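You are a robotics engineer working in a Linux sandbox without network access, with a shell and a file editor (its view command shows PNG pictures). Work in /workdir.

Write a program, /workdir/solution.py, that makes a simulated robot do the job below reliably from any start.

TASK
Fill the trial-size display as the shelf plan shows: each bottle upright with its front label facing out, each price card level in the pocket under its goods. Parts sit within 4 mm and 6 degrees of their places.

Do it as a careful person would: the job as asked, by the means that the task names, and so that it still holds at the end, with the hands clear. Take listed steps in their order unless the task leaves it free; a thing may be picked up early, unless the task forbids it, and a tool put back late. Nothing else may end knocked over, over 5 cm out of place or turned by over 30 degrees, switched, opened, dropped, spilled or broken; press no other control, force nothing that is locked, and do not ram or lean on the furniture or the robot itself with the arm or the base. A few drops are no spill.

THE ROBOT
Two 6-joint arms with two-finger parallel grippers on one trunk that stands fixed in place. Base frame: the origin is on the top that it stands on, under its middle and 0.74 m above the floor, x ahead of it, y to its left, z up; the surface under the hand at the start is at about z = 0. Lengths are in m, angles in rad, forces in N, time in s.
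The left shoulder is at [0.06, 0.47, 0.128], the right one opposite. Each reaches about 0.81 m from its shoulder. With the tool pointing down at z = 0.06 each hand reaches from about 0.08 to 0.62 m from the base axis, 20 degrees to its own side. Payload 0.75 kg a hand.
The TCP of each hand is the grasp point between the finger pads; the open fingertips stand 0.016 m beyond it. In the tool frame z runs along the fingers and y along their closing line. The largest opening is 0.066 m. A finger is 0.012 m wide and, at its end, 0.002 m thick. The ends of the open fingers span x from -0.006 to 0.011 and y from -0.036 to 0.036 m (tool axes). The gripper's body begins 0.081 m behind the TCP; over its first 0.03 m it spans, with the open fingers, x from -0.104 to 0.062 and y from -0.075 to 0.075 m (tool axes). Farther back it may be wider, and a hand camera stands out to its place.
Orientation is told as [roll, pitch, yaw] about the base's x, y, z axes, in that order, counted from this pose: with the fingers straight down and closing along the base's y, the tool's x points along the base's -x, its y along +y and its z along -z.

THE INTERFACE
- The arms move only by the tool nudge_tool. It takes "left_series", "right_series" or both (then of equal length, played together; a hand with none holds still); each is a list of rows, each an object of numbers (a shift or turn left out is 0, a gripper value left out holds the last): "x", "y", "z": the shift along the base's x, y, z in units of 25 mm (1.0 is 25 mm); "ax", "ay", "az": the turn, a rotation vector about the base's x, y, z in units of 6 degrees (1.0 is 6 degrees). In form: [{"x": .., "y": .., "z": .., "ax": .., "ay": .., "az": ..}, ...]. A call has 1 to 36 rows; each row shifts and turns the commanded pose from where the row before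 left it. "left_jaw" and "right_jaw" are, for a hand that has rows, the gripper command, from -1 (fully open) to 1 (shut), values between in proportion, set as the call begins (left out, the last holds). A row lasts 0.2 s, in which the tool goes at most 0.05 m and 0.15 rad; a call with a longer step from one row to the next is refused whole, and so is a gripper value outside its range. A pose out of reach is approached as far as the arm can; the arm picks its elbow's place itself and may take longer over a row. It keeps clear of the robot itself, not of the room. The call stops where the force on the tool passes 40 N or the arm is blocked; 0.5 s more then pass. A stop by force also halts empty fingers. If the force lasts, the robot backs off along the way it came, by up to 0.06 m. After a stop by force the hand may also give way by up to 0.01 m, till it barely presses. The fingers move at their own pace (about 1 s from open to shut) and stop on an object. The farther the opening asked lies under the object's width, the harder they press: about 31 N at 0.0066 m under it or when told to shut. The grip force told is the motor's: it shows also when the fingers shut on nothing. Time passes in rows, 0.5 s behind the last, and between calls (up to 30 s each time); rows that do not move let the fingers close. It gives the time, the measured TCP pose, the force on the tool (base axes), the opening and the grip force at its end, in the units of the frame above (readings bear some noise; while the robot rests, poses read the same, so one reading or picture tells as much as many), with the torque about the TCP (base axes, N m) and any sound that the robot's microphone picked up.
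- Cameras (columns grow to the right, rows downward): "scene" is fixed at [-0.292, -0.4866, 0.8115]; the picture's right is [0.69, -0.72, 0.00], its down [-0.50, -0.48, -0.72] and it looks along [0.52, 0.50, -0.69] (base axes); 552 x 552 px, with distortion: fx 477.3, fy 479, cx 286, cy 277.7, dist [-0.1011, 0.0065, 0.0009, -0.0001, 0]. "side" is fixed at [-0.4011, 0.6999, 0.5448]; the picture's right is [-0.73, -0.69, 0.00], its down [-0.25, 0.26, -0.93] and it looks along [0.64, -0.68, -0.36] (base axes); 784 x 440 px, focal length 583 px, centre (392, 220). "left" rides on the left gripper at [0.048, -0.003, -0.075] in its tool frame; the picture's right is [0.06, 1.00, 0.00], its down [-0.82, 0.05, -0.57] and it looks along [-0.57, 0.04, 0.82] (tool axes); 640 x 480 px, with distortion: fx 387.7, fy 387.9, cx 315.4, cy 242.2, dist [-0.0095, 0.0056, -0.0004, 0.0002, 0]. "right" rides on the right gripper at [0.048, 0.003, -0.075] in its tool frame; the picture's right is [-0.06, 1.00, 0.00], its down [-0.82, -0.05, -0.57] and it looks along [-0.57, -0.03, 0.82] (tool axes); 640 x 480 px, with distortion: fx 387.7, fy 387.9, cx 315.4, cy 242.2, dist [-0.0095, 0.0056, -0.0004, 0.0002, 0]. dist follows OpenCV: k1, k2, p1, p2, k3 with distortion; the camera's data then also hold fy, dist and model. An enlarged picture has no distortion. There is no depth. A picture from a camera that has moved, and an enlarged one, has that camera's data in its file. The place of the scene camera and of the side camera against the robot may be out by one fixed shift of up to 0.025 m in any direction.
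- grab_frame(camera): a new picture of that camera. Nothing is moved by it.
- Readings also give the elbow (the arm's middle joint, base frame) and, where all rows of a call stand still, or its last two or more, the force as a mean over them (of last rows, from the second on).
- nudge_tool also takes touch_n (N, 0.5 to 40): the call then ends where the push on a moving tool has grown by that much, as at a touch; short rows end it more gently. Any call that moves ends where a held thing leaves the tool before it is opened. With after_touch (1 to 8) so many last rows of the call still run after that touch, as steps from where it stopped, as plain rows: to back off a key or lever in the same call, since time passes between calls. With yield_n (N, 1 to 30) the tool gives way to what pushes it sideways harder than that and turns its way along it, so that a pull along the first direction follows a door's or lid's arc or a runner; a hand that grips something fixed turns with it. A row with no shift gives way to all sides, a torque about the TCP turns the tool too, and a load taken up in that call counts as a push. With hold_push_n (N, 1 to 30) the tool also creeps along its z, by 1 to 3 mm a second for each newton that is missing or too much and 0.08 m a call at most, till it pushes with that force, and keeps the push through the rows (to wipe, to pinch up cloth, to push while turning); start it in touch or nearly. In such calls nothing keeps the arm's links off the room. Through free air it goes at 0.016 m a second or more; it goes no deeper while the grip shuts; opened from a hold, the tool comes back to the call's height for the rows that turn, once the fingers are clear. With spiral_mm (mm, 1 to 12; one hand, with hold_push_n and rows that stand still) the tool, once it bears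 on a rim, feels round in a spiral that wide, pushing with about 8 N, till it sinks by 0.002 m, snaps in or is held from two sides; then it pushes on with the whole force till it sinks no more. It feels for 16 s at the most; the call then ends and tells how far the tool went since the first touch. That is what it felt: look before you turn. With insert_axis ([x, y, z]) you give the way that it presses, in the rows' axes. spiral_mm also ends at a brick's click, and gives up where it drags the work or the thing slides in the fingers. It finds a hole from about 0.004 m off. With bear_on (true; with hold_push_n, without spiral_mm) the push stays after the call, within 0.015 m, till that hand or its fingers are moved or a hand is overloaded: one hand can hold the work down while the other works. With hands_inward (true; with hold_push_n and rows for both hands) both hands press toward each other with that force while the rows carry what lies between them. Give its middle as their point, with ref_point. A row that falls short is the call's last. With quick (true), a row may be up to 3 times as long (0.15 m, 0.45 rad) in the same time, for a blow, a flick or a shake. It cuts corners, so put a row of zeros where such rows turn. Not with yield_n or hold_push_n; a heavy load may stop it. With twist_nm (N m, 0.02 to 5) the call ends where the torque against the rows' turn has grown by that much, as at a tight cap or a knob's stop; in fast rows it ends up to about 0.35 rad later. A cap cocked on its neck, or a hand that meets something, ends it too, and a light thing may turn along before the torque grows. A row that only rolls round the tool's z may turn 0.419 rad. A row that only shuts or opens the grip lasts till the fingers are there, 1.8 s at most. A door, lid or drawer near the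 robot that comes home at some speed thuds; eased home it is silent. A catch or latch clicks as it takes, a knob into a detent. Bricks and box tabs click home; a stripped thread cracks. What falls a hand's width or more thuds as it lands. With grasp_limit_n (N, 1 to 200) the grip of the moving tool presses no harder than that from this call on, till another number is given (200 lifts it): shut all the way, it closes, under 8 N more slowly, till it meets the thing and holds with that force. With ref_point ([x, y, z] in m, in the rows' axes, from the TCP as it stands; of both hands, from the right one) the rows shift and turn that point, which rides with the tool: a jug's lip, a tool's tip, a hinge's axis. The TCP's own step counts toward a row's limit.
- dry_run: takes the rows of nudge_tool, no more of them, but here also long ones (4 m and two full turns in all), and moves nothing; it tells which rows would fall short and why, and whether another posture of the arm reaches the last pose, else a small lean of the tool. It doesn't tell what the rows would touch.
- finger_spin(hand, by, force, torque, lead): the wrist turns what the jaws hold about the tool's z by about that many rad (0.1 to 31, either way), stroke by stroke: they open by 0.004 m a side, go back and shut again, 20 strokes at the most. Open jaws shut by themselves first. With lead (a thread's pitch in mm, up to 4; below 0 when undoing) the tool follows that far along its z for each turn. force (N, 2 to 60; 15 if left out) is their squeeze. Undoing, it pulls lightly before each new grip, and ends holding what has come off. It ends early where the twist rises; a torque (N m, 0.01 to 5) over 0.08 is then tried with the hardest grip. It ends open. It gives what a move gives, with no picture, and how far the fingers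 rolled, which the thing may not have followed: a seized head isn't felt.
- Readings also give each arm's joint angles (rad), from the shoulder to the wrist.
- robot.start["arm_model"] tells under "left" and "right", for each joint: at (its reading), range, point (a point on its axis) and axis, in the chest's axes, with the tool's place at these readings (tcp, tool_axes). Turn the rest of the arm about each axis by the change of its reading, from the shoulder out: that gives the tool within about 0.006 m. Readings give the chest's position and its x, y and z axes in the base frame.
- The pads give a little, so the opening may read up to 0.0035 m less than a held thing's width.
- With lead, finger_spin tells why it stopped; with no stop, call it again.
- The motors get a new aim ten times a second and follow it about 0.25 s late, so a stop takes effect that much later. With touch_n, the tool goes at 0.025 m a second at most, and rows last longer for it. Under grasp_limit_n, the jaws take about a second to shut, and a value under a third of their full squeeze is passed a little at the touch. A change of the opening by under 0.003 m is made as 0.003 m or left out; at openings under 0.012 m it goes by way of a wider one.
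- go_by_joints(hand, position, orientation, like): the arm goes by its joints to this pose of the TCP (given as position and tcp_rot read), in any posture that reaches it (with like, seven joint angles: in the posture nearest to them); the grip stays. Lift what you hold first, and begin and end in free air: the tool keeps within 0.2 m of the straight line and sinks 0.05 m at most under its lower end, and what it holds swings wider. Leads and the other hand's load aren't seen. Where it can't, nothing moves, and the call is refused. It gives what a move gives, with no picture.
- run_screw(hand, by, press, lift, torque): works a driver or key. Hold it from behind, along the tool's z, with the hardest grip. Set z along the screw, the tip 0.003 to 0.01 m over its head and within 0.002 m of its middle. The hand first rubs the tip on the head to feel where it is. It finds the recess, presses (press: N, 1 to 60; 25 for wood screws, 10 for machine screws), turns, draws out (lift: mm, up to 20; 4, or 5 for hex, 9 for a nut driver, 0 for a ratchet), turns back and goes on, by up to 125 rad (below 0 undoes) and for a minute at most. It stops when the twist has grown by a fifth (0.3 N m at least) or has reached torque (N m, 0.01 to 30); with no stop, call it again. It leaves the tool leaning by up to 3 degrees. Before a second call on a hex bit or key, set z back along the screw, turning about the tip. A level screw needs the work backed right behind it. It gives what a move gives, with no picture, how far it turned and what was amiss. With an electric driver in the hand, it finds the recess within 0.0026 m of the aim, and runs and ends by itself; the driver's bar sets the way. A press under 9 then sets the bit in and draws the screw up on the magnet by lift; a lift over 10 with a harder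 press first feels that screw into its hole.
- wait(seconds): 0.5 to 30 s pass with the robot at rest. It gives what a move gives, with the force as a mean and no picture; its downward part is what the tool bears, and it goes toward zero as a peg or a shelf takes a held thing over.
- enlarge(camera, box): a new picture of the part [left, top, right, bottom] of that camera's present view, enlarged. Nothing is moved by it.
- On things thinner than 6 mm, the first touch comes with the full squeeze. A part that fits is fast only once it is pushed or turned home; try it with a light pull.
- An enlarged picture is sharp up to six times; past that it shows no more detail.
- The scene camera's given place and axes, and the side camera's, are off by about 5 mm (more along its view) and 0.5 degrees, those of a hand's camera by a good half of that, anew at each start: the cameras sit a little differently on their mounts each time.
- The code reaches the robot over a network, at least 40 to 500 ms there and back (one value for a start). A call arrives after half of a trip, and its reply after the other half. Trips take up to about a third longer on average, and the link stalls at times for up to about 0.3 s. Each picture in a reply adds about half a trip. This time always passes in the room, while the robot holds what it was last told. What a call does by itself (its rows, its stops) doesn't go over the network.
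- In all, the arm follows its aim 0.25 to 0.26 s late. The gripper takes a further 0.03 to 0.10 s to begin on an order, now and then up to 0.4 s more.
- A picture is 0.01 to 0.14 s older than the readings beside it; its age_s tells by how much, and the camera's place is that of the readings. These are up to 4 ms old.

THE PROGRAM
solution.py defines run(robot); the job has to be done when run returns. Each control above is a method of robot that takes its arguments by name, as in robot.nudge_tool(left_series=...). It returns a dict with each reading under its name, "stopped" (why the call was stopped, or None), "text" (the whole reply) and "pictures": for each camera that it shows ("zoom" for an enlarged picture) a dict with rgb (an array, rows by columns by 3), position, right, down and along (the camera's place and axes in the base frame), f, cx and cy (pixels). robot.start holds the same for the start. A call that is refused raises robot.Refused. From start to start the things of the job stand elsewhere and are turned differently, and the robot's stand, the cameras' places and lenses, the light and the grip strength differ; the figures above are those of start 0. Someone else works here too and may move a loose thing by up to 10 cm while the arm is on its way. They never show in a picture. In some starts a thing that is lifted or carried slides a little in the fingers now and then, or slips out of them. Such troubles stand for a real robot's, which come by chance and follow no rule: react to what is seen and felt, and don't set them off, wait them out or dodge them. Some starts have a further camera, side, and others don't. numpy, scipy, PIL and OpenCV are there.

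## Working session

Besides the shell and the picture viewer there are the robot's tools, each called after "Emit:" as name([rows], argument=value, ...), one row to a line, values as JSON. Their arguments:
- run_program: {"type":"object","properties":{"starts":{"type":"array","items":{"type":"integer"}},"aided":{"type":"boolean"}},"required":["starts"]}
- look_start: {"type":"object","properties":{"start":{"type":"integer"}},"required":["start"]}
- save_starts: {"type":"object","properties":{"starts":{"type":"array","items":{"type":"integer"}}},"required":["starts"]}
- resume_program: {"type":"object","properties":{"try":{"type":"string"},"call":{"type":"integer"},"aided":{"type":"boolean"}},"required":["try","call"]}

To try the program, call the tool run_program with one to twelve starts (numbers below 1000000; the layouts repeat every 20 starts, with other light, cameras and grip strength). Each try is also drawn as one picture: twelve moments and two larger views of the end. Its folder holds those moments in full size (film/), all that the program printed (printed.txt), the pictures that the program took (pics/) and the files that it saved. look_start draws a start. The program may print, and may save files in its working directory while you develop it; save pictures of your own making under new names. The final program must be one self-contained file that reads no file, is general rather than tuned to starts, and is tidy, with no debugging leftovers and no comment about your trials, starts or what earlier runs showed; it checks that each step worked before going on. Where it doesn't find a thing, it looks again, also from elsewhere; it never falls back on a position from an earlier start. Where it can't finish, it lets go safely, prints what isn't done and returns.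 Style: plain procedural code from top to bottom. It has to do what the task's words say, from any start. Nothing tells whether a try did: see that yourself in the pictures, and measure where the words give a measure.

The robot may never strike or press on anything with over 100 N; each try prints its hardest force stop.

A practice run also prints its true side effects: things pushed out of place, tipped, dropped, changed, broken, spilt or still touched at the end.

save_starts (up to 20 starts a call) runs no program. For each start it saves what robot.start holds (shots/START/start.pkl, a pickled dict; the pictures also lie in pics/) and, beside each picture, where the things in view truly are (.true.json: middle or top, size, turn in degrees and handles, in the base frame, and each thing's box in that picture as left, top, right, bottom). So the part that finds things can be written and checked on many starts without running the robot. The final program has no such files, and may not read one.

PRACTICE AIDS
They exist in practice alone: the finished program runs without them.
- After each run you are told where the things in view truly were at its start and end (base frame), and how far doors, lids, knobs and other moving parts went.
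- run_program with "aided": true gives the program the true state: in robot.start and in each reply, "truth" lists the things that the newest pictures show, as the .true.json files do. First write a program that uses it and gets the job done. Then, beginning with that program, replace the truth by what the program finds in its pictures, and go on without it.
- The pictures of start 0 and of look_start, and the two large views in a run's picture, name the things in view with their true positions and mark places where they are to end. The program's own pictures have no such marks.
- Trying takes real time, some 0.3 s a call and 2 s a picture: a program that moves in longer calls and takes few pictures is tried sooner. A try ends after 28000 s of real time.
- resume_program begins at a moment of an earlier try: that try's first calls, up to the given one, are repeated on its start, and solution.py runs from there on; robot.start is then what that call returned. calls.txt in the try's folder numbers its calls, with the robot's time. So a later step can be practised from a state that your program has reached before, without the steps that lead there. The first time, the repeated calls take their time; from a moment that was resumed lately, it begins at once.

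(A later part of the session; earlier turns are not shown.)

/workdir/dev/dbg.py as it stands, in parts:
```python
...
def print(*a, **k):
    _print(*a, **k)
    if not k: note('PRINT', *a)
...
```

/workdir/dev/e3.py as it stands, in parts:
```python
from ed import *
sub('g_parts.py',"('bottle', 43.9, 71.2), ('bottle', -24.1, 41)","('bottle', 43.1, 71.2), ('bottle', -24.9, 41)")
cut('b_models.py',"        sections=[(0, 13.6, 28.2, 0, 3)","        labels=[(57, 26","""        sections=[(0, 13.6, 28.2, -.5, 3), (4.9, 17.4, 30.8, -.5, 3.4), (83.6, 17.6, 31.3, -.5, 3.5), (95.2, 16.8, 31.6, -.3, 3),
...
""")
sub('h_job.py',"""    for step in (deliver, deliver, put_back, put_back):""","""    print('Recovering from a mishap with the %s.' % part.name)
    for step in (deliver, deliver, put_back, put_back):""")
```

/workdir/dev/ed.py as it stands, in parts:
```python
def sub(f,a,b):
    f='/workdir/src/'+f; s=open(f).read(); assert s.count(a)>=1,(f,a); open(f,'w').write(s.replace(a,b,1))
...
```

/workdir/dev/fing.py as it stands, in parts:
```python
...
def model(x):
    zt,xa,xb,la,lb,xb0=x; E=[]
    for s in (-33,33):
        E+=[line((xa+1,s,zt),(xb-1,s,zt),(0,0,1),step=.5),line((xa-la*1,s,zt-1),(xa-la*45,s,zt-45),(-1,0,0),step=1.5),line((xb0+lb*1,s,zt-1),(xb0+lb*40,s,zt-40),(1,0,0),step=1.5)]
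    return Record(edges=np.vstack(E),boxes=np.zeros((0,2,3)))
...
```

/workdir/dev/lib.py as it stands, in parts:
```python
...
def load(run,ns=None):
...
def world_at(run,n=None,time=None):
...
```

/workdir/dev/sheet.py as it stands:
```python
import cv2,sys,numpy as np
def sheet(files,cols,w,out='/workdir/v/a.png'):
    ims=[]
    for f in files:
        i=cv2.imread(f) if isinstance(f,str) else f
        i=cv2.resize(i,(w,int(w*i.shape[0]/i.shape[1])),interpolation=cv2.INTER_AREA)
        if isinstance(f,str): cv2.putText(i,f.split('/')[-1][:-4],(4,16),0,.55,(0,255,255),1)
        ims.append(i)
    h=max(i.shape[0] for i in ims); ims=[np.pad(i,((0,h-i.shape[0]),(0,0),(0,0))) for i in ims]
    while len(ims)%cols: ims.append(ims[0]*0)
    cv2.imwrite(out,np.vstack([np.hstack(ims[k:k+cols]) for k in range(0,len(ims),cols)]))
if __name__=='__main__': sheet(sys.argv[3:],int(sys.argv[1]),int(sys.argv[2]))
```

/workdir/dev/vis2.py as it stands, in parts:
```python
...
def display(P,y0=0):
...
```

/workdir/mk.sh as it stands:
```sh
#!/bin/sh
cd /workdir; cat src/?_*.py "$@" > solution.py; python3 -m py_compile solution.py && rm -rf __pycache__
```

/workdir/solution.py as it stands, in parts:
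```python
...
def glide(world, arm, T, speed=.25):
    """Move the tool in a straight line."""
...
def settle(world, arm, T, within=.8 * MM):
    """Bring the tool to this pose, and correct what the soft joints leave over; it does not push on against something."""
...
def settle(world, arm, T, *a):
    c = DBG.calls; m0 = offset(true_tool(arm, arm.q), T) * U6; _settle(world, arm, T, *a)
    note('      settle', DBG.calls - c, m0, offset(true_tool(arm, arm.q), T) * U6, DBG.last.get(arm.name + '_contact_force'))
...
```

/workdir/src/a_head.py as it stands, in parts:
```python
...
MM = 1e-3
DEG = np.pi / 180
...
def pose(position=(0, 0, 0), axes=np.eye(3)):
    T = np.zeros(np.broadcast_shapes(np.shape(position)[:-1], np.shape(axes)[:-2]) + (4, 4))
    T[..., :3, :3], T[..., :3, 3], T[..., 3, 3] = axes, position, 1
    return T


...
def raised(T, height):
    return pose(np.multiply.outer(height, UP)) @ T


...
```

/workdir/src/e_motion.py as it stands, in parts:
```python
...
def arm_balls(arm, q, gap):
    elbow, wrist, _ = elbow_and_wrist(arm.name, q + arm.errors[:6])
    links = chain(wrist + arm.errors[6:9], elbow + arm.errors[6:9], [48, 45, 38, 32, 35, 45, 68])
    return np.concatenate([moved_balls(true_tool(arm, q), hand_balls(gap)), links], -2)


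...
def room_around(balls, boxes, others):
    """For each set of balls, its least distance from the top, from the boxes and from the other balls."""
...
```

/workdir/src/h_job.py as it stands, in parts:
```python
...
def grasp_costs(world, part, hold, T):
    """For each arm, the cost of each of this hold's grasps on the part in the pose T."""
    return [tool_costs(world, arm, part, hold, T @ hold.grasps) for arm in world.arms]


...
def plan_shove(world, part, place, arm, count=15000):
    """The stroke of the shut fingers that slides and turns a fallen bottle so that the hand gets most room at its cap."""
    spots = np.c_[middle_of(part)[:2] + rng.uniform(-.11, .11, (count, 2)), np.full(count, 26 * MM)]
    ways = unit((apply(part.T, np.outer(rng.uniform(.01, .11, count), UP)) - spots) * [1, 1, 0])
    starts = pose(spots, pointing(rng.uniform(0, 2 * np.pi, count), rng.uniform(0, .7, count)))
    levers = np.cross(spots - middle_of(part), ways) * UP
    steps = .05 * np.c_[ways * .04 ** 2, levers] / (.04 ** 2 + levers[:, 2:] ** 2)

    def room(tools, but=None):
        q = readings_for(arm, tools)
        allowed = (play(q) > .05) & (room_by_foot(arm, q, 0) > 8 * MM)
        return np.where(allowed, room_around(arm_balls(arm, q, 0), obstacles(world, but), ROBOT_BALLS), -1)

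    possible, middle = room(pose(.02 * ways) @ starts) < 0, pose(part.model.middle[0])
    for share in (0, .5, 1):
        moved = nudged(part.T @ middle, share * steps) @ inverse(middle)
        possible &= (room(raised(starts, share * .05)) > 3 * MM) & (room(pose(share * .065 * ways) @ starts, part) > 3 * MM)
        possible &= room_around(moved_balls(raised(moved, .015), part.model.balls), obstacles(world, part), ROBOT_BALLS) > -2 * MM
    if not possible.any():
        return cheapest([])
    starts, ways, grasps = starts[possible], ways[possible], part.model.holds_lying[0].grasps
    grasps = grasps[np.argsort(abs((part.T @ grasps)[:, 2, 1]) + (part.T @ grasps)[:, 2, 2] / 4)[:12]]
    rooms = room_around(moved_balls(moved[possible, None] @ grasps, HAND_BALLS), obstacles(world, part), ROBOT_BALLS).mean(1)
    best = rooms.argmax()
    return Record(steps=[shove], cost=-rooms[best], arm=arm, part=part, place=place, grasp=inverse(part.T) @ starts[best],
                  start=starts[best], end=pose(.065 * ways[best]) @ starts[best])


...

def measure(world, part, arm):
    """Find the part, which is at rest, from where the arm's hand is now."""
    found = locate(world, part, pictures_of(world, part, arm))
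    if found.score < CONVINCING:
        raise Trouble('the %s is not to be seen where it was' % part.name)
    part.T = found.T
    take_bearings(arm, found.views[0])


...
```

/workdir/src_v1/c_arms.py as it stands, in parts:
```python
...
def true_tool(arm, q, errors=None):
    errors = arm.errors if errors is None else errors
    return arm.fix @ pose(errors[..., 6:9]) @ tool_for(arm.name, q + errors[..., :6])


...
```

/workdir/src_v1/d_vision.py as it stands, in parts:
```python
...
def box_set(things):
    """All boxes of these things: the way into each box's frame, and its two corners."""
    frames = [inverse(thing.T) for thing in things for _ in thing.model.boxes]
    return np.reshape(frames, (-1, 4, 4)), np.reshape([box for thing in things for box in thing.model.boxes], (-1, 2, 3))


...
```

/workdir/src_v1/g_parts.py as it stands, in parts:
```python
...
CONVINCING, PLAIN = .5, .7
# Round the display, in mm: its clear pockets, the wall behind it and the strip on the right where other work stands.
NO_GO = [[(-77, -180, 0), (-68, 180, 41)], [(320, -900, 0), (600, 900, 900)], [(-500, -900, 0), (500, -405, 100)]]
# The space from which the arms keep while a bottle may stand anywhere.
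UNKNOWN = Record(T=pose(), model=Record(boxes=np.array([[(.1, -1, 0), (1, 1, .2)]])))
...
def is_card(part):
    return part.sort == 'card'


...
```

```bash
cd /workdir/dev && cat > q4.py <<'E'
from lib import *
import os
steps=[[(z*np.tan(28*DEG)-2,-210,z),(193,210,z+33.2)] for z in np.arange(8)*33.2]
for f in sorted(glob.glob('/workdir/runs/02[6-9]*/log.pkl')+glob.glob('/workdir/runs/03*/log.pkl')):
    try: L=pickle.load(open(f,'rb'))
    except Exception: continue
    best=(9,)
    for d in L:
        if len(d['fixtures'])<3: continue
        leaf=Record(T=d['display']@pose((.534-.0965-.3534,-.69,0)),model=Record(boxes=np.array(steps)*MM))
        a=Record(name='right',fix=pose(),**d['arms']['right'])
        b=arm_balls(a,a.q,a.gap); b=b+[0,0,1,0]
        leaf.T=raised(leaf.T,1)
        r=room_around(b[None],box_set([leaf]),np.array([[9,9,9,0.]]))[0]
        best=min(best,(r,d['time'],d['n'],true_tool(a,a.q)[:3,3]*1e3),key=lambda e:e[0])
    print(f.split('/')[3],'%.0f mm'%(best[0]*1e3),*best[1:])
E
python3 q4.py
```

```text
026_start169 86 mm 1776.5 310 [ 475.19 -208.31  202.56]
026_start176 30 mm 1549.9 252 [ 505.85 -399.81  132.23]
026_start177 68 mm 1723.7 343 [398.14 -92.17 180.97]
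026_start180 142 mm 1206.4 213 [ 447.62 -317.24  188.47]
026_start182 75 mm 1709.6 323 [ 428.28 -211.24  141.66]
026_start185 84 mm 1675.2 289 [438.46 -98.03 159.32]
026_start189 100 mm 1568.9 323 [ 462.78 -175.74  156.49]
026_start193 80 mm 1614.3 294 [ 444.42 -135.52  118.76]
026_start194 167 mm 1538.1 243 [ 435.94 -204.78  184.65]
026_start198 75 mm 1748.5 306 [ 449.74 -194.91  189.25]
027_start160 31 mm 792.0 124 [ 413.71 -477.8   160.25]
027_start163 72 mm 1519.4 253 [ 416.59 -175.98  150.64]
027_start165 26 mm 830.0 63 [ 484.17 -241.08  103.87]
027_start167 46 mm 143.7 10 [ 387.56 -304.34  146.25]
027_start171 112 mm 1548.2 245 [ 420.68 -123.36  176.55]
027_start174 65 mm 1597.7 272 [ 433.64 -168.83  130.13]
027_start175 96 mm 1850.9 296 [ 428.55 -153.75  122.51]
027_start179 96 mm 1630.4 223 [ 414.45 -156.42  145.48]
027_start196 150 mm 1515.3 205 [ 523.65 -304.4   192.45]
027_start197 92 mm 1560.5 266 [416.21 -63.77 167.31]
028_start165 109 mm 1814.1 241 [ 485.9  -181.87  188.46]
028_start171 101 mm 1734.2 274 [ 459.88 -163.59  158.3 ]
028_start177 87 mm 1693.9 233 [ 531.55 -136.12  192.59]
028_start180 145 mm 1454.0 227 [ 447.58 -313.82  190.46]
028_start182 -20 mm 1300.3 176 [ 474.82 -477.73  148.34]
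028_start183 151 mm 1620.4 242 [ 440.93 -142.22  218.73]
028_start185 103 mm 1713.5 232 [ 487.37 -185.02  191.23]
028_start188 122 mm 1627.0 209 [ 503.48 -205.25  186.17]
028_start196 148 mm 1473.8 175 [ 524.93 -305.56  192.22]
028_start197 137 mm 1586.8 271 [ 513.24 -108.11  187.06]
032_start117 -22 mm 2358.3 434 [ 524.11 -361.06  153.57]
032_start120 143 mm 1910.7 311 [ 449.84 -314.07  188.12]
032_start122 120 mm 2496.9 332 [ 454.26 -217.86  136.82]
032_start125 104 mm 2348.7 346 [ 488.  -182.9  190. ]
032_start128 123 mm 1854.2 291 [ 498.73 -209.82  185.08]
032_start133 74 mm 2182.6 364 [ 485.21 -172.42  200.22]
032_start136 148 mm 1779.9 320 [ 531.66 -301.06  189.88]
032_start211 174 mm 2517.8 346 [ 479.01 -185.92  187.84]
```

```bash
cd /workdir/dev && cat ed.py && python3 - <<'E'
from ed import *
sub('g_parts.py','''# Round the display, in mm: its clear pockets, the wall behind it and the strip on the right where other work stands.
NO_GO = [[(-77, -180, 0), (-68, 180, 41)], [(320, -900, 0), (600, 900, 900)], [(-500, -900, 0), (500, -405, 100)]]
''','''# Round the display, in mm: its clear pockets, the wall behind it, and on the right the other work with its leaning leaflet.
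NO_GO = [[(-77, -180, 0), (-68, 180, 41)], [(320, -900, 0), (600, 900, 900)], [(-500, -900, 0), (500, -405, 100)],
         [(100, -900, 0), (500, -460, 200)], [(150, -900, 0), (500, -460, 275)]]
''')
sub('h_job.py','''(room(raised(starts, share * .05)) > 3 * MM) & (room(pose(share * .065 * ways) @ starts, part) > 3 * MM)''','''(room(raised(starts, share * .05)) > 3 * MM) & (room(pose(share * .065 * ways) @ starts, part) > 6 * MM)''')
sub('h_job.py','''    measure(world, part, arm)
    settle(world, arm, stroke.start, 2 * MM)
''','''    measure(world, part, arm)
    glide(world, arm, stroke.start, .12)
    settle(world, arm, stroke.start, 2 * MM)
''')
E
cd /workdir && ./mk.sh && wc solution.py && grep -n "NO_GO" solution.py
```

```text
def sub(f,a,b):
    f='/workdir/src/'+f; s=open(f).read(); assert s.count(a)>=1,(f,a); open(f,'w').write(s.replace(a,b,1))
def cut(f,a,b,new):
    "replace from a up to (not including) b; b None: to the end"
    f='/workdir/src/'+f; s=open(f).read(); i=s.index(a); j=len(s) if b is None else s.index(b,i+1); open(f,'w').write(s[:i]+new+s[j:])
 1920 12603 98304 solution.py
1146:NO_GO = [[(-77, -180, 0), (-68, 180, 41)], [(320, -900, 0), (600, 900, 900)], [(-500, -900, 0), (500, -405, 100)],
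1466:    world.no_go = [Record(T=world.display.T, model=Record(boxes=np.array(NO_GO) * MM))]
```

```bash
cd /workdir/dev && cat > q5.py <<'E'
from lib import *
done=set()
for f in sorted(glob.glob('/workdir/runs/02[678]*/log.pkl')):
    run=f.split('/')[3]; lay=int(run.split('start')[1])%20
    if lay in done: continue
    L=pickle.load(open(f,'rb')); ds=[d for d in L if len(d['parts'])==12]
    if not ds: continue
    done.add(lay); w=world_at(run,ds[0]['n']); out=[]
    for p in w.parts:
        if is_card(p) or p.T[1,3]>w.display.T[1,3]: continue
        c=[]
        for n in (3,5):
            w.no_go=[Record(T=w.display.T,model=Record(boxes=np.array(NO_GO[:n])*MM))]
            s=grasp_costs(w,p,p.model.hold,p.T)[1]; c.append((s.min(),np.isfinite(s).sum()))
        out.append('%.1f/%d>%.1f/%d'%(*c[0],*c[1]))
    print(lay,out)
E
python3 q5.py
```

```text
9 ['0.3/325>0.3/325', '0.4/286>0.4/286', '0.4/305>0.4/305', '0.4/197>0.4/165']
16 ['0.3/335>0.3/335', '0.3/304>0.3/303', '0.3/319>0.3/319', '0.6/165>0.6/149']
17 ['0.3/226>0.3/226', '0.3/255>0.3/246', '0.3/232>0.3/232', '1.6/56>1.6/42']
0 ['0.3/340>0.3/340', '0.3/313>0.3/306', '0.3/319>0.3/319', '0.3/265>0.3/246']
2 ['0.3/316>0.3/316', '0.2/307>0.2/303', '0.3/319>0.3/319', '0.4/221>0.4/196']
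5 ['0.3/320>0.3/320', '0.4/226>0.4/226', '0.4/276>0.4/276', '0.3/216>0.3/175']
13 ['0.2/320>0.2/320', '0.3/285>0.3/283', '0.3/307>0.3/307', '0.4/230>0.4/213']
14 ['0.3/315>0.3/315', '0.3/283>0.3/279', '0.3/286>0.3/286', '0.4/225>0.4/198']
18 ['0.2/328>0.2/328', '0.3/282>0.3/275', '0.3/285>0.3/285', '0.4/230>0.4/208']
3 ['0.3/319>0.3/319', '0.3/279>0.3/272', '0.3/293>0.3/293', '0.4/210>0.4/188']
7 ['0.3/317>0.3/317', '0.3/276>0.3/271', '0.3/298>0.3/298', '0.4/240>0.4/209']
11 ['0.3/313>0.3/313', '0.3/276>0.3/273', '0.3/299>0.3/299', '0.4/211>0.4/187']
15 ['0.3/307>0.3/307', '0.3/279>0.3/270', '0.3/301>0.3/301', '0.4/206>0.4/171']
19 ['0.3/282>0.3/282', '0.3/290>0.3/288', '0.3/307>0.3/307', '0.4/230>0.4/212']
8 ['0.3/312>0.3/312', '0.3/275>0.3/274', '0.3/305>0.3/305', '0.5/166>0.5/149']
```

Emit:
run_program(starts=[220,221,222,224,225,226,228,230,231,232,236,237])

```text
start 220: the program ran to its end; ended at 1950 s after 1168 calls; force stops 0; side effects: none; picture: runs/033_start220/film.png
truly, at the start (base frame, m): trial floor cleaner bottle middle [0.073, -0.242, 0.073], turned 119.0 degrees; trial floor cleaner bottle middle [0.37, 0.285, 0.073], turned 94.0 degrees; trial floor cleaner price card middle [0.202, -0.066, 0.031], turned -90.0 degrees; trial disinfectant bottle middle [0.191, 0.272, 0.066], turned 12.0 degrees; trial disinfectant bottle middle [0.458, -0.311, 0.066], turned 177.0 degrees; trial disinfectant price card middle [0.202, 0.118, 0.031], turned -90.0 degrees; trial toilet cleaner bottle middle [0.369, -0.335, 0.075], turned -107.0 degrees; trial toilet cleaner bottle middle [0.3, 0.245, 0.075], turned -74.0 degrees; trial toilet cleaner price card middle [0.202, -0.158, 0.031], turned -90.0 degrees; trial bathroom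 cleaner bottle middle [0.238, -0.175, 0.073], turned 91.0 degrees; trial bathroom cleaner bottle middle [0.471, 0.286, 0.073], turned -152.0 degrees; trial bathroom cleaner price card middle [0.202, 0.026, 0.031], turned -90.0 degrees; lime tester bottle middle [0.38, -0.455, 0.046], turned -110.0 degrees; lavender tester bottle middle [0.3, -0.455, 0.046], turned -78.0 degrees; purple spray cap middle [0.355, -0.53, 0.013], turned -90.0 degrees; sandal tester bottle middle [0.22, -0.455, 0.046], turned -82.0 degrees
truly, at the end (base frame, m): trial floor cleaner bottle middle [0.33, 0.114, 0.115], turned -89.0 degrees; trial floor cleaner bottle middle [0.398, 0.115, 0.145], turned -90.0 degrees; trial floor cleaner price card middle [0.281, 0.114, 0.038], turned -90.0 degrees; trial disinfectant bottle middle [0.397, 0.025, 0.138], turned -90.0 degrees; trial disinfectant bottle middle [0.33, 0.026, 0.108], turned -90.0 degrees; trial disinfectant price card middle [0.28, 0.026, 0.038], turned -90.0 degrees; trial toilet cleaner bottle middle [0.397, -0.066, 0.147], turned -90.0 degrees; trial toilet cleaner bottle middle [0.329, -0.065, 0.117], turned -90.0 degrees; trial toilet cleaner price card middle [0.281, -0.066, 0.038], turned -90.0 degrees; trial bathroom cleaner bottle middle [0.399, -0.154, 0.145], turned -89.0 degrees; trial bathroom cleaner bottle middle [0.328, -0.155, 0.115], turned -89.0 degrees; trial bathroom cleaner price card middle [0.281, -0.155, 0.038], turned -90.0 degrees; sandal tester bottle middle [0.22, -0.455, 0.046], turned -82.0 degrees; green spray cap middle [0.235, -0.53, 0.013], turned -90.0 degrees; lavender tester bottle middle [0.3, -0.455, 0.046], turned -78.0 degrees; orange spray cap middle [0.295, -0.53, 0.013], turned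 -90.0 degrees

start 221: the program ran to its end; ended at 2037 s after 1088 calls; force stops 0; side effects: none; picture: runs/033_start221/film.png
truly, at the start (base frame, m): trial floor cleaner bottle middle [0.192, -0.292, 0.073], turned -101.0 degrees; trial floor cleaner bottle middle [0.394, 0.212, 0.073], turned 22.0 degrees; trial floor cleaner price card middle [0.202, -0.066, 0.031], turned -90.0 degrees; trial disinfectant bottle middle [0.108, 0.243, 0.066], turned 17.0 degrees; trial disinfectant bottle middle [0.472, -0.315, 0.066], turned -165.0 degrees; trial disinfectant price card middle [0.202, 0.118, 0.031], turned -90.0 degrees; trial toilet cleaner bottle middle [0.361, -0.278, 0.075], turned -111.0 degrees; trial toilet cleaner bottle middle [0.294, 0.242, 0.075], turned -68.0 degrees; trial toilet cleaner price card middle [0.202, -0.158, 0.031], turned -90.0 degrees; trial bathroom cleaner bottle middle [0.298, -0.292, 0.073], turned 87.0 degrees; trial bathroom cleaner bottle middle [0.55, 0.26, 0.073], turned -98.0 degrees; trial bathroom cleaner price card middle [0.202, 0.026, 0.031], turned -90.0 degrees; lavender tester bottle middle [0.3, -0.455, 0.046], turned -78.0 degrees; lime tester bottle middle [0.38, -0.455, 0.046], turned -110.0 degrees; sandal tester bottle middle [0.22, -0.455, 0.046], turned -82.0 degrees; orange spray cap middle [0.295, -0.53, 0.013], turned -90.0 degrees
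truly, at the end (base frame, m): trial floor cleaner bottle middle [0.328, 0.116, 0.115], turned -89.0 degrees; trial floor cleaner bottle middle [0.397, 0.114, 0.145], turned -91.0 degrees; trial floor cleaner price card middle [0.28, 0.117, 0.038], turned -90.0 degrees; trial disinfectant bottle middle [0.395, 0.025, 0.138], turned -90.0 degrees; trial disinfectant bottle middle [0.329, 0.027, 0.108], turned -88.0 degrees; trial disinfectant price card middle [0.281, 0.026, 0.038], turned -90.0 degrees; trial toilet cleaner bottle middle [0.398, -0.063, 0.147], turned -89.0 degrees; trial toilet cleaner bottle middle [0.33, -0.066, 0.117], turned -90.0 degrees; trial toilet cleaner price card middle [0.281, -0.065, 0.038], turned -90.0 degrees; trial bathroom cleaner bottle middle [0.397, -0.154, 0.145], turned -90.0 degrees; trial bathroom cleaner bottle middle [0.329, -0.154, 0.115], turned -90.0 degrees; trial bathroom cleaner price card middle [0.28, -0.155, 0.038], turned -90.0 degrees; sandal tester bottle middle [0.22, -0.455, 0.046], turned -82.0 degrees; green spray cap middle [0.235, -0.53, 0.013], turned -90.0 degrees; lavender tester bottle middle [0.3, -0.455, 0.046], turned -78.0 degrees; orange spray cap middle [0.295, -0.53, 0.013], turned -90.0 degrees

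start 222: the program ran to its end; ended at 1965 s after 997 calls; force stops 0; side effects: none; picture: runs/033_start222/film.png
truly, at the start (base frame, m): trial floor cleaner bottle middle [0.118, -0.145, 0.073], turned -69.0 degrees; trial floor cleaner bottle middle [0.384, 0.3, 0.073], turned -73.0 degrees; trial floor cleaner price card middle [0.202, -0.016, 0.031], turned -90.0 degrees; trial disinfectant bottle middle [0.122, 0.198, 0.066], turned 71.0 degrees; trial disinfectant bottle middle [0.525, -0.259, 0.066], turned -158.0 degrees; trial disinfectant price card middle [0.202, 0.168, 0.031], turned -90.0 degrees; trial toilet cleaner bottle middle [0.369, -0.256, 0.075], turned 44.0 degrees; trial toilet cleaner bottle middle [0.28, 0.309, 0.075], turned -96.0 degrees; trial toilet cleaner price card middle [0.202, -0.108, 0.031], turned -90.0 degrees; trial bathroom cleaner bottle middle [0.21, -0.196, 0.073], turned 78.0 degrees; trial bathroom cleaner bottle middle [0.466, 0.288, 0.073], turned -96.0 degrees; trial bathroom cleaner price card middle [0.202, 0.076, 0.031], turned -90.0 degrees; lavender tester bottle middle [0.3, -0.405, 0.046], turned -78.0 degrees; lime tester bottle middle [0.38, -0.405, 0.046], turned -110.0 degrees; sandal tester bottle middle [0.22, -0.405, 0.046], turned -82.0 degrees; purple spray cap middle [0.355, -0.48, 0.013], turned -90.0 degrees
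truly, at the end (base frame, m): trial floor cleaner bottle middle [0.33, 0.164, 0.115], turned -90.0 degrees; trial floor cleaner bottle middle [0.398, 0.164, 0.145], turned -91.0 degrees; trial floor cleaner price card middle [0.281, 0.165, 0.038], turned -90.0 degrees; trial disinfectant bottle middle [0.397, 0.074, 0.138], turned -90.0 degrees; trial disinfectant bottle middle [0.328, 0.075, 0.108], turned -91.0 degrees; trial disinfectant price card middle [0.28, 0.075, 0.038], turned -90.0 degrees; trial toilet cleaner bottle middle [0.398, -0.014, 0.147], turned -90.0 degrees; trial toilet cleaner bottle middle [0.329, -0.016, 0.117], turned -89.0 degrees; trial toilet cleaner price card middle [0.28, -0.015, 0.038], turned -90.0 degrees; trial bathroom cleaner bottle middle [0.399, -0.105, 0.145], turned -90.0 degrees; trial bathroom cleaner bottle middle [0.328, -0.106, 0.115], turned -89.0 degrees; trial bathroom cleaner price card middle [0.28, -0.105, 0.038], turned -90.0 degrees; sandal tester bottle middle [0.22, -0.405, 0.046], turned -82.0 degrees; green spray cap middle [0.235, -0.48, 0.013], turned -90.0 degrees; lavender tester bottle middle [0.3, -0.405, 0.046], turned -78.0 degrees; tester card middle [0.201, -0.66, 0.033], turned -90.0 degrees
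pick: the bathroom cleaner bottle is not where it was
Recovering from a mishap with the bathroom cleaner bottle.

start 224: the program ran to its end; ended at 1974 s after 1041 calls; force stops 0; side effects: none; picture: runs/033_start224/film.png
truly, at the start (base frame, m): trial floor cleaner bottle middle [0.119, -0.234, 0.073], turned -85.0 degrees; trial floor cleaner bottle middle [0.375, 0.241, 0.073], turned 174.0 degrees; trial floor cleaner price card middle [0.202, -0.066, 0.031], turned -90.0 degrees; trial disinfectant bottle middle [0.103, 0.201, 0.066], turned 72.0 degrees; trial disinfectant bottle middle [0.49, -0.324, 0.066], turned -171.0 degrees; trial disinfectant price card middle [0.202, 0.118, 0.031], turned -90.0 degrees; trial toilet cleaner bottle middle [0.385, -0.275, 0.075], turned -161.0 degrees; trial toilet cleaner bottle middle [0.285, 0.304, 0.075], turned -58.0 degrees; trial toilet cleaner price card middle [0.202, -0.158, 0.031], turned -90.0 degrees; trial bathroom cleaner bottle middle [0.206, -0.265, 0.073], turned 103.0 degrees; trial bathroom cleaner bottle middle [0.542, 0.262, 0.073], turned -151.0 degrees; trial bathroom cleaner price card middle [0.202, 0.026, 0.031], turned -90.0 degrees; lavender tester bottle middle [0.3, -0.455, 0.046], turned -78.0 degrees; sandal tester bottle middle [0.22, -0.455, 0.046], turned -82.0 degrees; lime tester bottle middle [0.38, -0.455, 0.046], turned -110.0 degrees; orange spray cap middle [0.295, -0.53, 0.013], turned -90.0 degrees
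truly, at the end (base frame, m): trial floor cleaner bottle middle [0.329, 0.114, 0.115], turned -90.0 degrees; trial floor cleaner bottle middle [0.398, 0.114, 0.145], turned -90.0 degrees; trial floor cleaner price card middle [0.28, 0.115, 0.038], turned -90.0 degrees; trial disinfectant bottle middle [0.397, 0.024, 0.138], turned -90.0 degrees; trial disinfectant bottle middle [0.328, 0.027, 0.108], turned -89.0 degrees; trial disinfectant price card middle [0.281, 0.026, 0.038], turned -90.0 degrees; trial toilet cleaner bottle middle [0.397, -0.065, 0.147], turned -90.0 degrees; trial toilet cleaner bottle middle [0.329, -0.066, 0.117], turned -90.0 degrees; trial toilet cleaner price card middle [0.281, -0.066, 0.038], turned -90.0 degrees; trial bathroom cleaner bottle middle [0.397, -0.155, 0.145], turned -90.0 degrees; trial bathroom cleaner bottle middle [0.329, -0.155, 0.115], turned -90.0 degrees; trial bathroom cleaner price card middle [0.281, -0.155, 0.038], turned -90.0 degrees; sandal tester bottle middle [0.22, -0.455, 0.046], turned -82.0 degrees; green spray cap middle [0.235, -0.53, 0.013], turned -90.0 degrees; lavender tester bottle middle [0.3, -0.455, 0.046], turned -78.0 degrees; orange spray cap middle [0.295, -0.53, 0.013], turned -90.0 degrees

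start 225: the program ran to its end; ended at 2935 s after 1479 calls; force stops 0; side effects: none; picture: runs/033_start225/film.png
truly, at the start (base frame, m): trial floor cleaner bottle middle [0.266, -0.212, 0.073], turned -68.0 degrees; trial floor cleaner bottle middle [0.382, 0.424, 0.073], turned -113.0 degrees; trial floor cleaner price card middle [0.202, 0.084, 0.031], turned -90.0 degrees; trial disinfectant bottle middle [0.224, 0.352, 0.023], turned 18.0 degrees; trial disinfectant bottle middle [0.481, -0.186, 0.066], turned 179.0 degrees; trial disinfectant price card middle [0.202, 0.268, 0.031], turned -90.0 degrees; trial toilet cleaner bottle middle [0.391, -0.091, 0.075], turned -109.0 degrees; trial toilet cleaner bottle middle [0.285, 0.387, 0.075], turned -91.0 degrees; trial toilet cleaner price card middle [0.202, -0.008, 0.031], turned -90.0 degrees; trial bathroom cleaner bottle middle [0.322, -0.11, 0.073], turned -6.0 degrees; trial bathroom cleaner bottle middle [0.471, 0.42, 0.073], turned -14.0 degrees; trial bathroom cleaner price card middle [0.202, 0.176, 0.031], turned -90.0 degrees; lavender tester bottle middle [0.3, -0.305, 0.046], turned -78.0 degrees; lime tester bottle middle [0.38, -0.305, 0.046], turned -110.0 degrees; sandal tester bottle middle [0.22, -0.305, 0.046], turned -82.0 degrees; purple spray cap middle [0.355, -0.38, 0.013], turned -90.0 degrees
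truly, at the end (base frame, m): trial floor cleaner bottle middle [0.33, 0.264, 0.115], turned -90.0 degrees; trial floor cleaner bottle middle [0.398, 0.265, 0.145], turned -90.0 degrees; trial floor cleaner price card middle [0.281, 0.265, 0.038], turned -90.0 degrees; trial disinfectant bottle middle [0.396, 0.175, 0.138], turned -90.0 degrees; trial disinfectant bottle middle [0.329, 0.175, 0.108], turned -91.0 degrees; trial disinfectant price card middle [0.28, 0.174, 0.038], turned -90.0 degrees; trial toilet cleaner bottle middle [0.33, 0.084, 0.117], turned -90.0 degrees; trial toilet cleaner bottle middle [0.399, 0.083, 0.147], turned -90.0 degrees; trial toilet cleaner price card middle [0.281, 0.084, 0.038], turned -90.0 degrees; trial bathroom cleaner bottle middle [0.329, -0.004, 0.115], turned -90.0 degrees; trial bathroom cleaner bottle middle [0.398, -0.005, 0.145], turned -91.0 degrees; trial bathroom cleaner price card middle [0.28, -0.005, 0.038], turned -90.0 degrees; tester card middle [0.201, -0.56, 0.033], turned -90.0 degrees; green spray cap middle [0.235, -0.38, 0.013], turned -90.0 degrees; sandal tester bottle middle [0.22, -0.305, 0.046], turned -82.0 degrees; orange spray cap middle [0.295, -0.38, 0.013], turned -90.0 degrees
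deliver: the bathroom cleaner bottle is not to be seen in the fingers
Recovering from a mishap with the bathroom cleaner bottle.
deliver: the bathroom cleaner bottle is not to be seen in the fingers
deliver: the bathroom cleaner bottle is not to be seen in the fingers
deliver: the bathroom cleaner bottle is not to be seen in the fingers
Recovering from a mishap with the bathroom cleaner bottle.

start 226: the program ran to its end; ended at 1861 s after 1077 calls; force stops 0; side effects: none; picture: runs/033_start226/film.png
truly, at the start (base frame, m): trial floor cleaner bottle middle [0.14, -0.246, 0.073], turned -41.0 degrees; trial floor cleaner bottle middle [0.389, 0.293, 0.073], turned 52.0 degrees; trial floor cleaner price card middle [0.202, -0.066, 0.031], turned -90.0 degrees; trial disinfectant bottle middle [0.162, 0.272, 0.066], turned -109.0 degrees; trial disinfectant bottle middle [0.432, -0.352, 0.066], turned -133.0 degrees; trial disinfectant price card middle [0.202, 0.118, 0.031], turned -90.0 degrees; trial toilet cleaner bottle middle [0.385, -0.262, 0.075], turned -133.0 degrees; trial toilet cleaner bottle middle [0.3, 0.212, 0.075], turned -102.0 degrees; trial toilet cleaner price card middle [0.202, -0.158, 0.031], turned -90.0 degrees; trial bathroom cleaner bottle middle [0.29, -0.321, 0.073], turned 97.0 degrees; trial bathroom cleaner bottle middle [0.422, 0.21, 0.073], turned -118.0 degrees; trial bathroom cleaner price card middle [0.202, 0.026, 0.031], turned -90.0 degrees; lavender tester bottle middle [0.3, -0.455, 0.046], turned -78.0 degrees; lime tester bottle middle [0.38, -0.455, 0.046], turned -110.0 degrees; sandal tester bottle middle [0.22, -0.455, 0.046], turned -82.0 degrees; orange spray cap middle [0.295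, -0.53, 0.013], turned -90.0 degrees
truly, at the end (base frame, m): trial floor cleaner bottle middle [0.329, 0.115, 0.115], turned -90.0 degrees; trial floor cleaner bottle middle [0.398, 0.116, 0.145], turned -90.0 degrees; trial floor cleaner price card middle [0.28, 0.114, 0.038], turned -90.0 degrees; trial disinfectant bottle middle [0.397, 0.025, 0.138], turned -90.0 degrees; trial disinfectant bottle middle [0.329, 0.026, 0.108], turned -89.0 degrees; trial disinfectant price card middle [0.28, 0.025, 0.038], turned -90.0 degrees; trial toilet cleaner bottle middle [0.398, -0.064, 0.147], turned -89.0 degrees; trial toilet cleaner bottle middle [0.329, -0.066, 0.117], turned -90.0 degrees; trial toilet cleaner price card middle [0.281, -0.065, 0.038], turned -90.0 degrees; trial bathroom cleaner bottle middle [0.398, -0.154, 0.145], turned -90.0 degrees; trial bathroom cleaner bottle middle [0.33, -0.154, 0.115], turned -90.0 degrees; trial bathroom cleaner price card middle [0.281, -0.156, 0.038], turned -90.0 degrees; sandal tester bottle middle [0.22, -0.455, 0.046], turned -82.0 degrees; green spray cap middle [0.235, -0.53, 0.013], turned -90.0 degrees; lavender tester bottle middle [0.3, -0.455, 0.046], turned -78.0 degrees; orange spray cap middle [0.295, -0.53, 0.013], turned -90.0 degrees
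pick: the bathroom cleaner bottle is not to be seen where it was
Recovering from a mishap with the bathroom cleaner bottle.

start 228: the program ran to its end; ended at 1920 s after 1140 calls; force stops 0; side effects: none; picture: runs/033_start228/film.png
truly, at the start (base frame, m): trial floor cleaner bottle middle [0.195, -0.219, 0.073], turned -56.0 degrees; trial floor cleaner bottle middle [0.385, 0.378, 0.073], turned 62.0 degrees; trial floor cleaner price card middle [0.202, 0.034, 0.031], turned -90.0 degrees; trial disinfectant bottle middle [0.235, 0.371, 0.066], turned 23.0 degrees; trial disinfectant bottle middle [0.515, -0.199, 0.066], turned -128.0 degrees; trial disinfectant price card middle [0.202, 0.218, 0.031], turned -90.0 degrees; trial toilet cleaner bottle middle [0.365, -0.191, 0.075], turned -109.0 degrees; trial toilet cleaner bottle middle [0.31, 0.336, 0.075], turned -70.0 degrees; trial toilet cleaner price card middle [0.202, -0.058, 0.031], turned -90.0 degrees; trial bathroom cleaner bottle middle [0.276, -0.232, 0.073], turned 95.0 degrees; trial bathroom cleaner bottle middle [0.569, 0.342, 0.073], turned -123.0 degrees; trial bathroom cleaner price card middle [0.202, 0.126, 0.031], turned -90.0 degrees; lavender tester bottle middle [0.3, -0.355, 0.046], turned -78.0 degrees; lime tester bottle middle [0.38, -0.355, 0.046], turned -110.0 degrees; sandal tester bottle middle [0.22, -0.355, 0.046], turned -82.0 degrees; purple spray cap middle [0.355, -0.43, 0.013], turned -90.0 degrees
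truly, at the end (base frame, m): trial floor cleaner bottle middle [0.33, 0.214, 0.115], turned -91.0 degrees; trial floor cleaner bottle middle [0.396, 0.214, 0.145], turned -90.0 degrees; trial floor cleaner price card middle [0.28, 0.216, 0.038], turned -90.0 degrees; trial disinfectant bottle middle [0.399, 0.124, 0.138], turned -90.0 degrees; trial disinfectant bottle middle [0.33, 0.126, 0.108], turned -91.0 degrees; trial disinfectant price card middle [0.281, 0.125, 0.038], turned -90.0 degrees; trial toilet cleaner bottle middle [0.331, 0.034, 0.117], turned -89.0 degrees; trial toilet cleaner bottle middle [0.399, 0.034, 0.147], turned -89.0 degrees; trial toilet cleaner price card middle [0.281, 0.036, 0.038], turned -90.0 degrees; trial bathroom cleaner bottle middle [0.398, -0.054, 0.145], turned -90.0 degrees; trial bathroom cleaner bottle middle [0.328, -0.055, 0.115], turned -88.0 degrees; trial bathroom cleaner price card middle [0.28, -0.055, 0.038], turned -90.0 degrees; tester card middle [0.201, -0.61, 0.033], turned -90.0 degrees; sandal tester bottle middle [0.22, -0.355, 0.046], turned -82.0 degrees; green spray cap middle [0.235, -0.43, 0.013], turned -90.0 degrees; orange spray cap middle [0.295, -0.43, 0.013], turned -90.0 degrees
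pick: the bathroom cleaner bottle is not where it was
Recovering from a mishap with the bathroom cleaner bottle.

start 230: the program ran to its end; ended at 2017 s after 1026 calls; force stops 0; side effects: none; picture: runs/033_start230/film.png
truly, at the start (base frame, m): trial floor cleaner bottle middle [0.19, -0.168, 0.073], turned 58.0 degrees; trial floor cleaner bottle middle [0.401, 0.398, 0.073], turned 93.0 degrees; trial floor cleaner price card middle [0.202, 0.034, 0.031], turned -90.0 degrees; trial disinfectant bottle middle [0.159, 0.33, 0.066], turned 59.0 degrees; trial disinfectant bottle middle [0.457, -0.249, 0.066], turned 61.0 degrees; trial disinfectant price card middle [0.202, 0.218, 0.031], turned -90.0 degrees; trial toilet cleaner bottle middle [0.363, -0.159, 0.075], turned 84.0 degrees; trial toilet cleaner bottle middle [0.293, 0.376, 0.075], turned -120.0 degrees; trial toilet cleaner price card middle [0.202, -0.058, 0.031], turned -90.0 degrees; trial bathroom cleaner bottle middle [0.285, -0.192, 0.073], turned 98.0 degrees; trial bathroom cleaner bottle middle [0.475, 0.348, 0.073], turned -153.0 degrees; trial bathroom cleaner price card middle [0.202, 0.126, 0.031], turned -90.0 degrees; shelf plan middle [0.552, 0.07, 0.133], turned -91.0 degrees; lavender tester bottle middle [0.3, -0.355, 0.046], turned -78.0 degrees; sandal tester bottle middle [0.22, -0.355, 0.046], turned -82.0 degrees; lime tester bottle middle [0.38, -0.355, 0.046], turned -110.0 degrees
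truly, at the end (base frame, m): trial floor cleaner bottle middle [0.329, 0.215, 0.115], turned -90.0 degrees; trial floor cleaner bottle middle [0.398, 0.214, 0.145], turned -90.0 degrees; trial floor cleaner price card middle [0.281, 0.214, 0.038], turned -90.0 degrees; trial disinfectant bottle middle [0.398, 0.125, 0.138], turned -91.0 degrees; trial disinfectant bottle middle [0.328, 0.124, 0.108], turned -91.0 degrees; trial disinfectant price card middle [0.281, 0.125, 0.038], turned -90.0 degrees; trial toilet cleaner bottle middle [0.329, 0.035, 0.117], turned -89.0 degrees; trial toilet cleaner bottle middle [0.397, 0.035, 0.147], turned -90.0 degrees; trial toilet cleaner price card middle [0.281, 0.035, 0.038], turned -90.0 degrees; trial bathroom cleaner bottle middle [0.397, -0.054, 0.145], turned -88.0 degrees; trial bathroom cleaner bottle middle [0.33, -0.056, 0.115], turned -90.0 degrees; trial bathroom cleaner price card middle [0.281, -0.055, 0.038], turned -90.0 degrees; tester card middle [0.201, -0.61, 0.033], turned -90.0 degrees; sandal tester bottle middle [0.22, -0.355, 0.046], turned -82.0 degrees; green spray cap middle [0.235, -0.43, 0.013], turned -90.0 degrees; orange spray cap middle [0.295, -0.43, 0.013], turned -90.0 degrees

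start 231: the program ran to its end; ended at 2250 s after 1276 calls; force stops 0; side effects: none; picture: runs/033_start231/film.png
truly, at the start (base frame, m): trial floor cleaner bottle middle [0.202, -0.206, 0.073], turned 10.0 degrees; trial floor cleaner bottle middle [0.373, 0.388, 0.073], turned 95.0 degrees; trial floor cleaner price card middle [0.202, 0.034, 0.031], turned -90.0 degrees; trial disinfectant bottle middle [0.252, 0.302, 0.066], turned 174.0 degrees; trial disinfectant bottle middle [0.485, -0.206, 0.066], turned 176.0 degrees; trial disinfectant price card middle [0.202, 0.218, 0.031], turned -90.0 degrees; trial toilet cleaner bottle middle [0.373, -0.21, 0.075], turned -104.0 degrees; trial toilet cleaner bottle middle [0.308, 0.388, 0.075], turned -74.0 degrees; trial toilet cleaner price card middle [0.202, -0.058, 0.031], turned -90.0 degrees; trial bathroom cleaner bottle middle [0.294, -0.218, 0.073], turned 85.0 degrees; trial bathroom cleaner bottle middle [0.499, 0.389, 0.073], turned -121.0 degrees; trial bathroom cleaner price card middle [0.202, 0.126, 0.031], turned -90.0 degrees; lavender tester bottle middle [0.3, -0.355, 0.046], turned -78.0 degrees; lime tester bottle middle [0.38, -0.355, 0.046], turned -110.0 degrees; sandal tester bottle middle [0.22, -0.355, 0.046], turned -82.0 degrees; purple spray cap middle [0.355, -0.43, 0.013], turned -90.0 degrees
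truly, at the end (base frame, m): trial floor cleaner bottle middle [0.329, 0.215, 0.115], turned -90.0 degrees; trial floor cleaner bottle middle [0.397, 0.215, 0.145], turned -90.0 degrees; trial floor cleaner price card middle [0.281, 0.215, 0.038], turned -90.0 degrees; trial disinfectant bottle middle [0.397, 0.124, 0.138], turned -90.0 degrees; trial disinfectant bottle middle [0.329, 0.124, 0.108], turned -91.0 degrees; trial disinfectant price card middle [0.28, 0.125, 0.038], turned -90.0 degrees; trial toilet cleaner bottle middle [0.33, 0.035, 0.117], turned -90.0 degrees; trial toilet cleaner bottle middle [0.397, 0.036, 0.147], turned -91.0 degrees; trial toilet cleaner price card middle [0.281, 0.036, 0.038], turned -90.0 degrees; trial bathroom cleaner bottle middle [0.398, -0.055, 0.145], turned -90.0 degrees; trial bathroom cleaner bottle middle [0.329, -0.056, 0.115], turned -90.0 degrees; trial bathroom cleaner price card middle [0.281, -0.054, 0.038], turned -90.0 degrees; tester card middle [0.201, -0.61, 0.033], turned -90.0 degrees; sandal tester bottle middle [0.22, -0.355, 0.046], turned -82.0 degrees; green spray cap middle [0.235, -0.43, 0.013], turned -90.0 degrees; orange spray cap middle [0.295, -0.43, 0.013], turned -90.0 degrees
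pick: the disinfectant bottle is not to be seen where it was
Recovering from a mishap with the disinfectant bottle.
pick: the left arm stopped: stopped in row 7 (left hand): the held thing left the tool; the commanded pose is now the measured one
Recovering from a mishap with the bathroom cleaner bottle.

start 232: the program ran to its end; ended at 1963 s after 1045 calls; force stops 0; side effects: none; picture: runs/033_start232/film.png
truly, at the start (base frame, m): trial floor cleaner bottle middle [0.094, -0.131, 0.073], turned -29.0 degrees; trial floor cleaner bottle middle [0.368, 0.311, 0.073], turned 59.0 degrees; trial floor cleaner price card middle [0.202, 0.034, 0.031], turned -90.0 degrees; trial disinfectant bottle middle [0.128, 0.221, 0.066], turned -127.0 degrees; trial disinfectant bottle middle [0.529, -0.19, 0.066], turned -158.0 degrees; trial disinfectant price card middle [0.202, 0.218, 0.031], turned -90.0 degrees; trial toilet cleaner bottle middle [0.357, -0.236, 0.075], turned -100.0 degrees; trial toilet cleaner bottle middle [0.296, 0.336, 0.075], turned -95.0 degrees; trial toilet cleaner price card middle [0.202, -0.058, 0.031], turned -90.0 degrees; trial bathroom cleaner bottle middle [0.248, -0.087, 0.073], turned 104.0 degrees; trial bathroom cleaner bottle middle [0.448, 0.381, 0.073], turned -139.0 degrees; trial bathroom cleaner price card middle [0.202, 0.126, 0.031], turned -90.0 degrees; lavender tester bottle middle [0.3, -0.355, 0.046], turned -78.0 degrees; lime tester bottle middle [0.38, -0.355, 0.046], turned -110.0 degrees; shelf plan middle [0.596, 0.088, 0.133], turned -94.0 degrees; sandal tester bottle middle [0.22, -0.355, 0.046], turned -82.0 degrees
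truly, at the end (base frame, m): trial floor cleaner bottle middle [0.329, 0.215, 0.115], turned -90.0 degrees; trial floor cleaner bottle middle [0.397, 0.215, 0.145], turned -91.0 degrees; trial floor cleaner price card middle [0.281, 0.215, 0.038], turned -90.0 degrees; trial disinfectant bottle middle [0.397, 0.125, 0.138], turned -91.0 degrees; trial disinfectant bottle middle [0.328, 0.125, 0.108], turned -91.0 degrees; trial disinfectant price card middle [0.281, 0.126, 0.038], turned -90.0 degrees; trial toilet cleaner bottle middle [0.33, 0.035, 0.117], turned -90.0 degrees; trial toilet cleaner bottle middle [0.397, 0.035, 0.147], turned -90.0 degrees; trial toilet cleaner price card middle [0.281, 0.035, 0.038], turned -90.0 degrees; trial bathroom cleaner bottle middle [0.398, -0.054, 0.145], turned -90.0 degrees; trial bathroom cleaner bottle middle [0.328, -0.057, 0.115], turned -92.0 degrees; trial bathroom cleaner price card middle [0.28, -0.056, 0.038], turned -90.0 degrees; tester card middle [0.201, -0.61, 0.033], turned -90.0 degrees; sandal tester bottle middle [0.22, -0.355, 0.046], turned -82.0 degrees; green spray cap middle [0.235, -0.43, 0.013], turned -90.0 degrees; orange spray cap middle [0.295, -0.43, 0.013], turned -90.0 degrees
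pick: the disinfectant bottle is not to be seen where it was
Recovering from a mishap with the disinfectant bottle.

start 236: the program ran to its end; ended at 2147 s after 1041 calls; force stops 0; side effects: none; picture: runs/033_start236/film.png
truly, at the start (base frame, m): trial floor cleaner bottle middle [0.127, -0.253, 0.073], turned -41.0 degrees; trial floor cleaner bottle middle [0.38, 0.244, 0.073], turned 75.0 degrees; trial floor cleaner price card middle [0.202, -0.066, 0.031], turned -90.0 degrees; trial disinfectant bottle middle [0.109, 0.161, 0.066], turned 42.0 degrees; trial disinfectant bottle middle [0.522, -0.295, 0.066], turned -156.0 degrees; trial disinfectant price card middle [0.202, 0.118, 0.031], turned -90.0 degrees; trial toilet cleaner bottle middle [0.368, -0.278, 0.075], turned -136.0 degrees; trial toilet cleaner bottle middle [0.295, 0.231, 0.075], turned 33.0 degrees; trial toilet cleaner price card middle [0.202, -0.158, 0.031], turned -90.0 degrees; trial bathroom cleaner bottle middle [0.256, -0.305, 0.073], turned 45.0 degrees; trial bathroom cleaner bottle middle [0.502, 0.28, 0.073], turned -136.0 degrees; trial bathroom cleaner price card middle [0.202, 0.026, 0.031], turned -90.0 degrees; lavender tester bottle middle [0.3, -0.455, 0.046], turned -78.0 degrees; sandal tester bottle middle [0.22, -0.455, 0.046], turned -82.0 degrees; lime tester bottle middle [0.38, -0.455, 0.046], turned -110.0 degrees; orange spray cap middle [0.295, -0.53, 0.013], turned -90.0 degrees
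truly, at the end (base frame, m): trial floor cleaner bottle middle [0.328, 0.115, 0.115], turned -90.0 degrees; trial floor cleaner bottle middle [0.399, 0.114, 0.145], turned -90.0 degrees; trial floor cleaner price card middle [0.28, 0.116, 0.038], turned -90.0 degrees; trial disinfectant bottle middle [0.397, 0.025, 0.138], turned -90.0 degrees; trial disinfectant bottle middle [0.328, 0.025, 0.108], turned -90.0 degrees; trial disinfectant price card middle [0.28, 0.024, 0.038], turned -90.0 degrees; trial toilet cleaner bottle middle [0.397, -0.065, 0.147], turned -90.0 degrees; trial toilet cleaner bottle middle [0.329, -0.064, 0.117], turned -90.0 degrees; trial toilet cleaner price card middle [0.28, -0.066, 0.038], turned -90.0 degrees; trial bathroom cleaner bottle middle [0.398, -0.154, 0.145], turned -90.0 degrees; trial bathroom cleaner bottle middle [0.33, -0.154, 0.115], turned -89.0 degrees; trial bathroom cleaner price card middle [0.281, -0.154, 0.038], turned -90.0 degrees; sandal tester bottle middle [0.22, -0.455, 0.046], turned -82.0 degrees; green spray cap middle [0.235, -0.53, 0.013], turned -90.0 degrees; lavender tester bottle middle [0.3, -0.455, 0.046], turned -78.0 degrees; orange spray cap middle [0.295, -0.53, 0.013], turned -90.0 degrees

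start 237: the program ran to its end; ended at 1820 s after 970 calls; force stops 0; side effects: none; picture: runs/033_start237/film.png
truly, at the start (base frame, m): trial floor cleaner bottle middle [0.145, -0.008, 0.073], turned -59.0 degrees; trial floor cleaner bottle middle [0.389, 0.417, 0.073], turned -126.0 degrees; trial floor cleaner price card middle [0.202, 0.134, 0.031], turned -90.0 degrees; trial disinfectant bottle middle [0.23, 0.439, 0.023], turned 151.0 degrees; trial disinfectant bottle middle [0.541, -0.087, 0.066], turned 97.0 degrees; trial disinfectant price card middle [0.202, 0.318, 0.031], turned -90.0 degrees; trial toilet cleaner bottle middle [0.37, -0.131, 0.075], turned -106.0 degrees; trial toilet cleaner bottle middle [0.307, 0.452, 0.075], turned 100.0 degrees; trial toilet cleaner price card middle [0.202, 0.042, 0.031], turned -90.0 degrees; trial bathroom cleaner bottle middle [0.278, -0.041, 0.073], turned 103.0 degrees; trial bathroom cleaner bottle middle [0.499, 0.476, 0.073], turned -136.0 degrees; trial bathroom cleaner price card middle [0.202, 0.226, 0.031], turned -90.0 degrees; lavender tester bottle middle [0.3, -0.255, 0.046], turned -78.0 degrees; sandal tester bottle middle [0.22, -0.255, 0.046], turned -82.0 degrees; lime tester bottle middle [0.38, -0.255, 0.046], turned -110.0 degrees; shelf plan middle [0.56, 0.184, 0.133], turned -95.0 degrees
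truly, at the end (base frame, m): trial floor cleaner bottle middle [0.398, 0.314, 0.145], turned -90.0 degrees; trial floor cleaner bottle middle [0.329, 0.316, 0.115], turned -90.0 degrees; trial floor cleaner price card middle [0.28, 0.314, 0.038], turned -90.0 degrees; trial disinfectant bottle middle [0.398, 0.225, 0.138], turned -90.0 degrees; trial disinfectant bottle middle [0.327, 0.223, 0.108], turned -91.0 degrees; trial disinfectant price card middle [0.28, 0.225, 0.038], turned -90.0 degrees; trial toilet cleaner bottle middle [0.33, 0.134, 0.117], turned -90.0 degrees; trial toilet cleaner bottle middle [0.398, 0.134, 0.147], turned -91.0 degrees; trial toilet cleaner price card middle [0.28, 0.135, 0.038], turned -90.0 degrees; trial bathroom cleaner bottle middle [0.329, 0.045, 0.115], turned -90.0 degrees; trial bathroom cleaner bottle middle [0.398, 0.045, 0.145], turned -90.0 degrees; trial bathroom cleaner price card middle [0.28, 0.045, 0.038], turned -90.0 degrees; tester card middle [0.201, -0.51, 0.033], turned -90.0 degrees; green spray cap middle [0.235, -0.33, 0.013], turned -90.0 degrees; green scent cartridge middle [0.24, -0.7, 0.026], turned -90.0 degrees; orange spray cap middle [0.295, -0.33, 0.013], turned -90.0 degrees
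```

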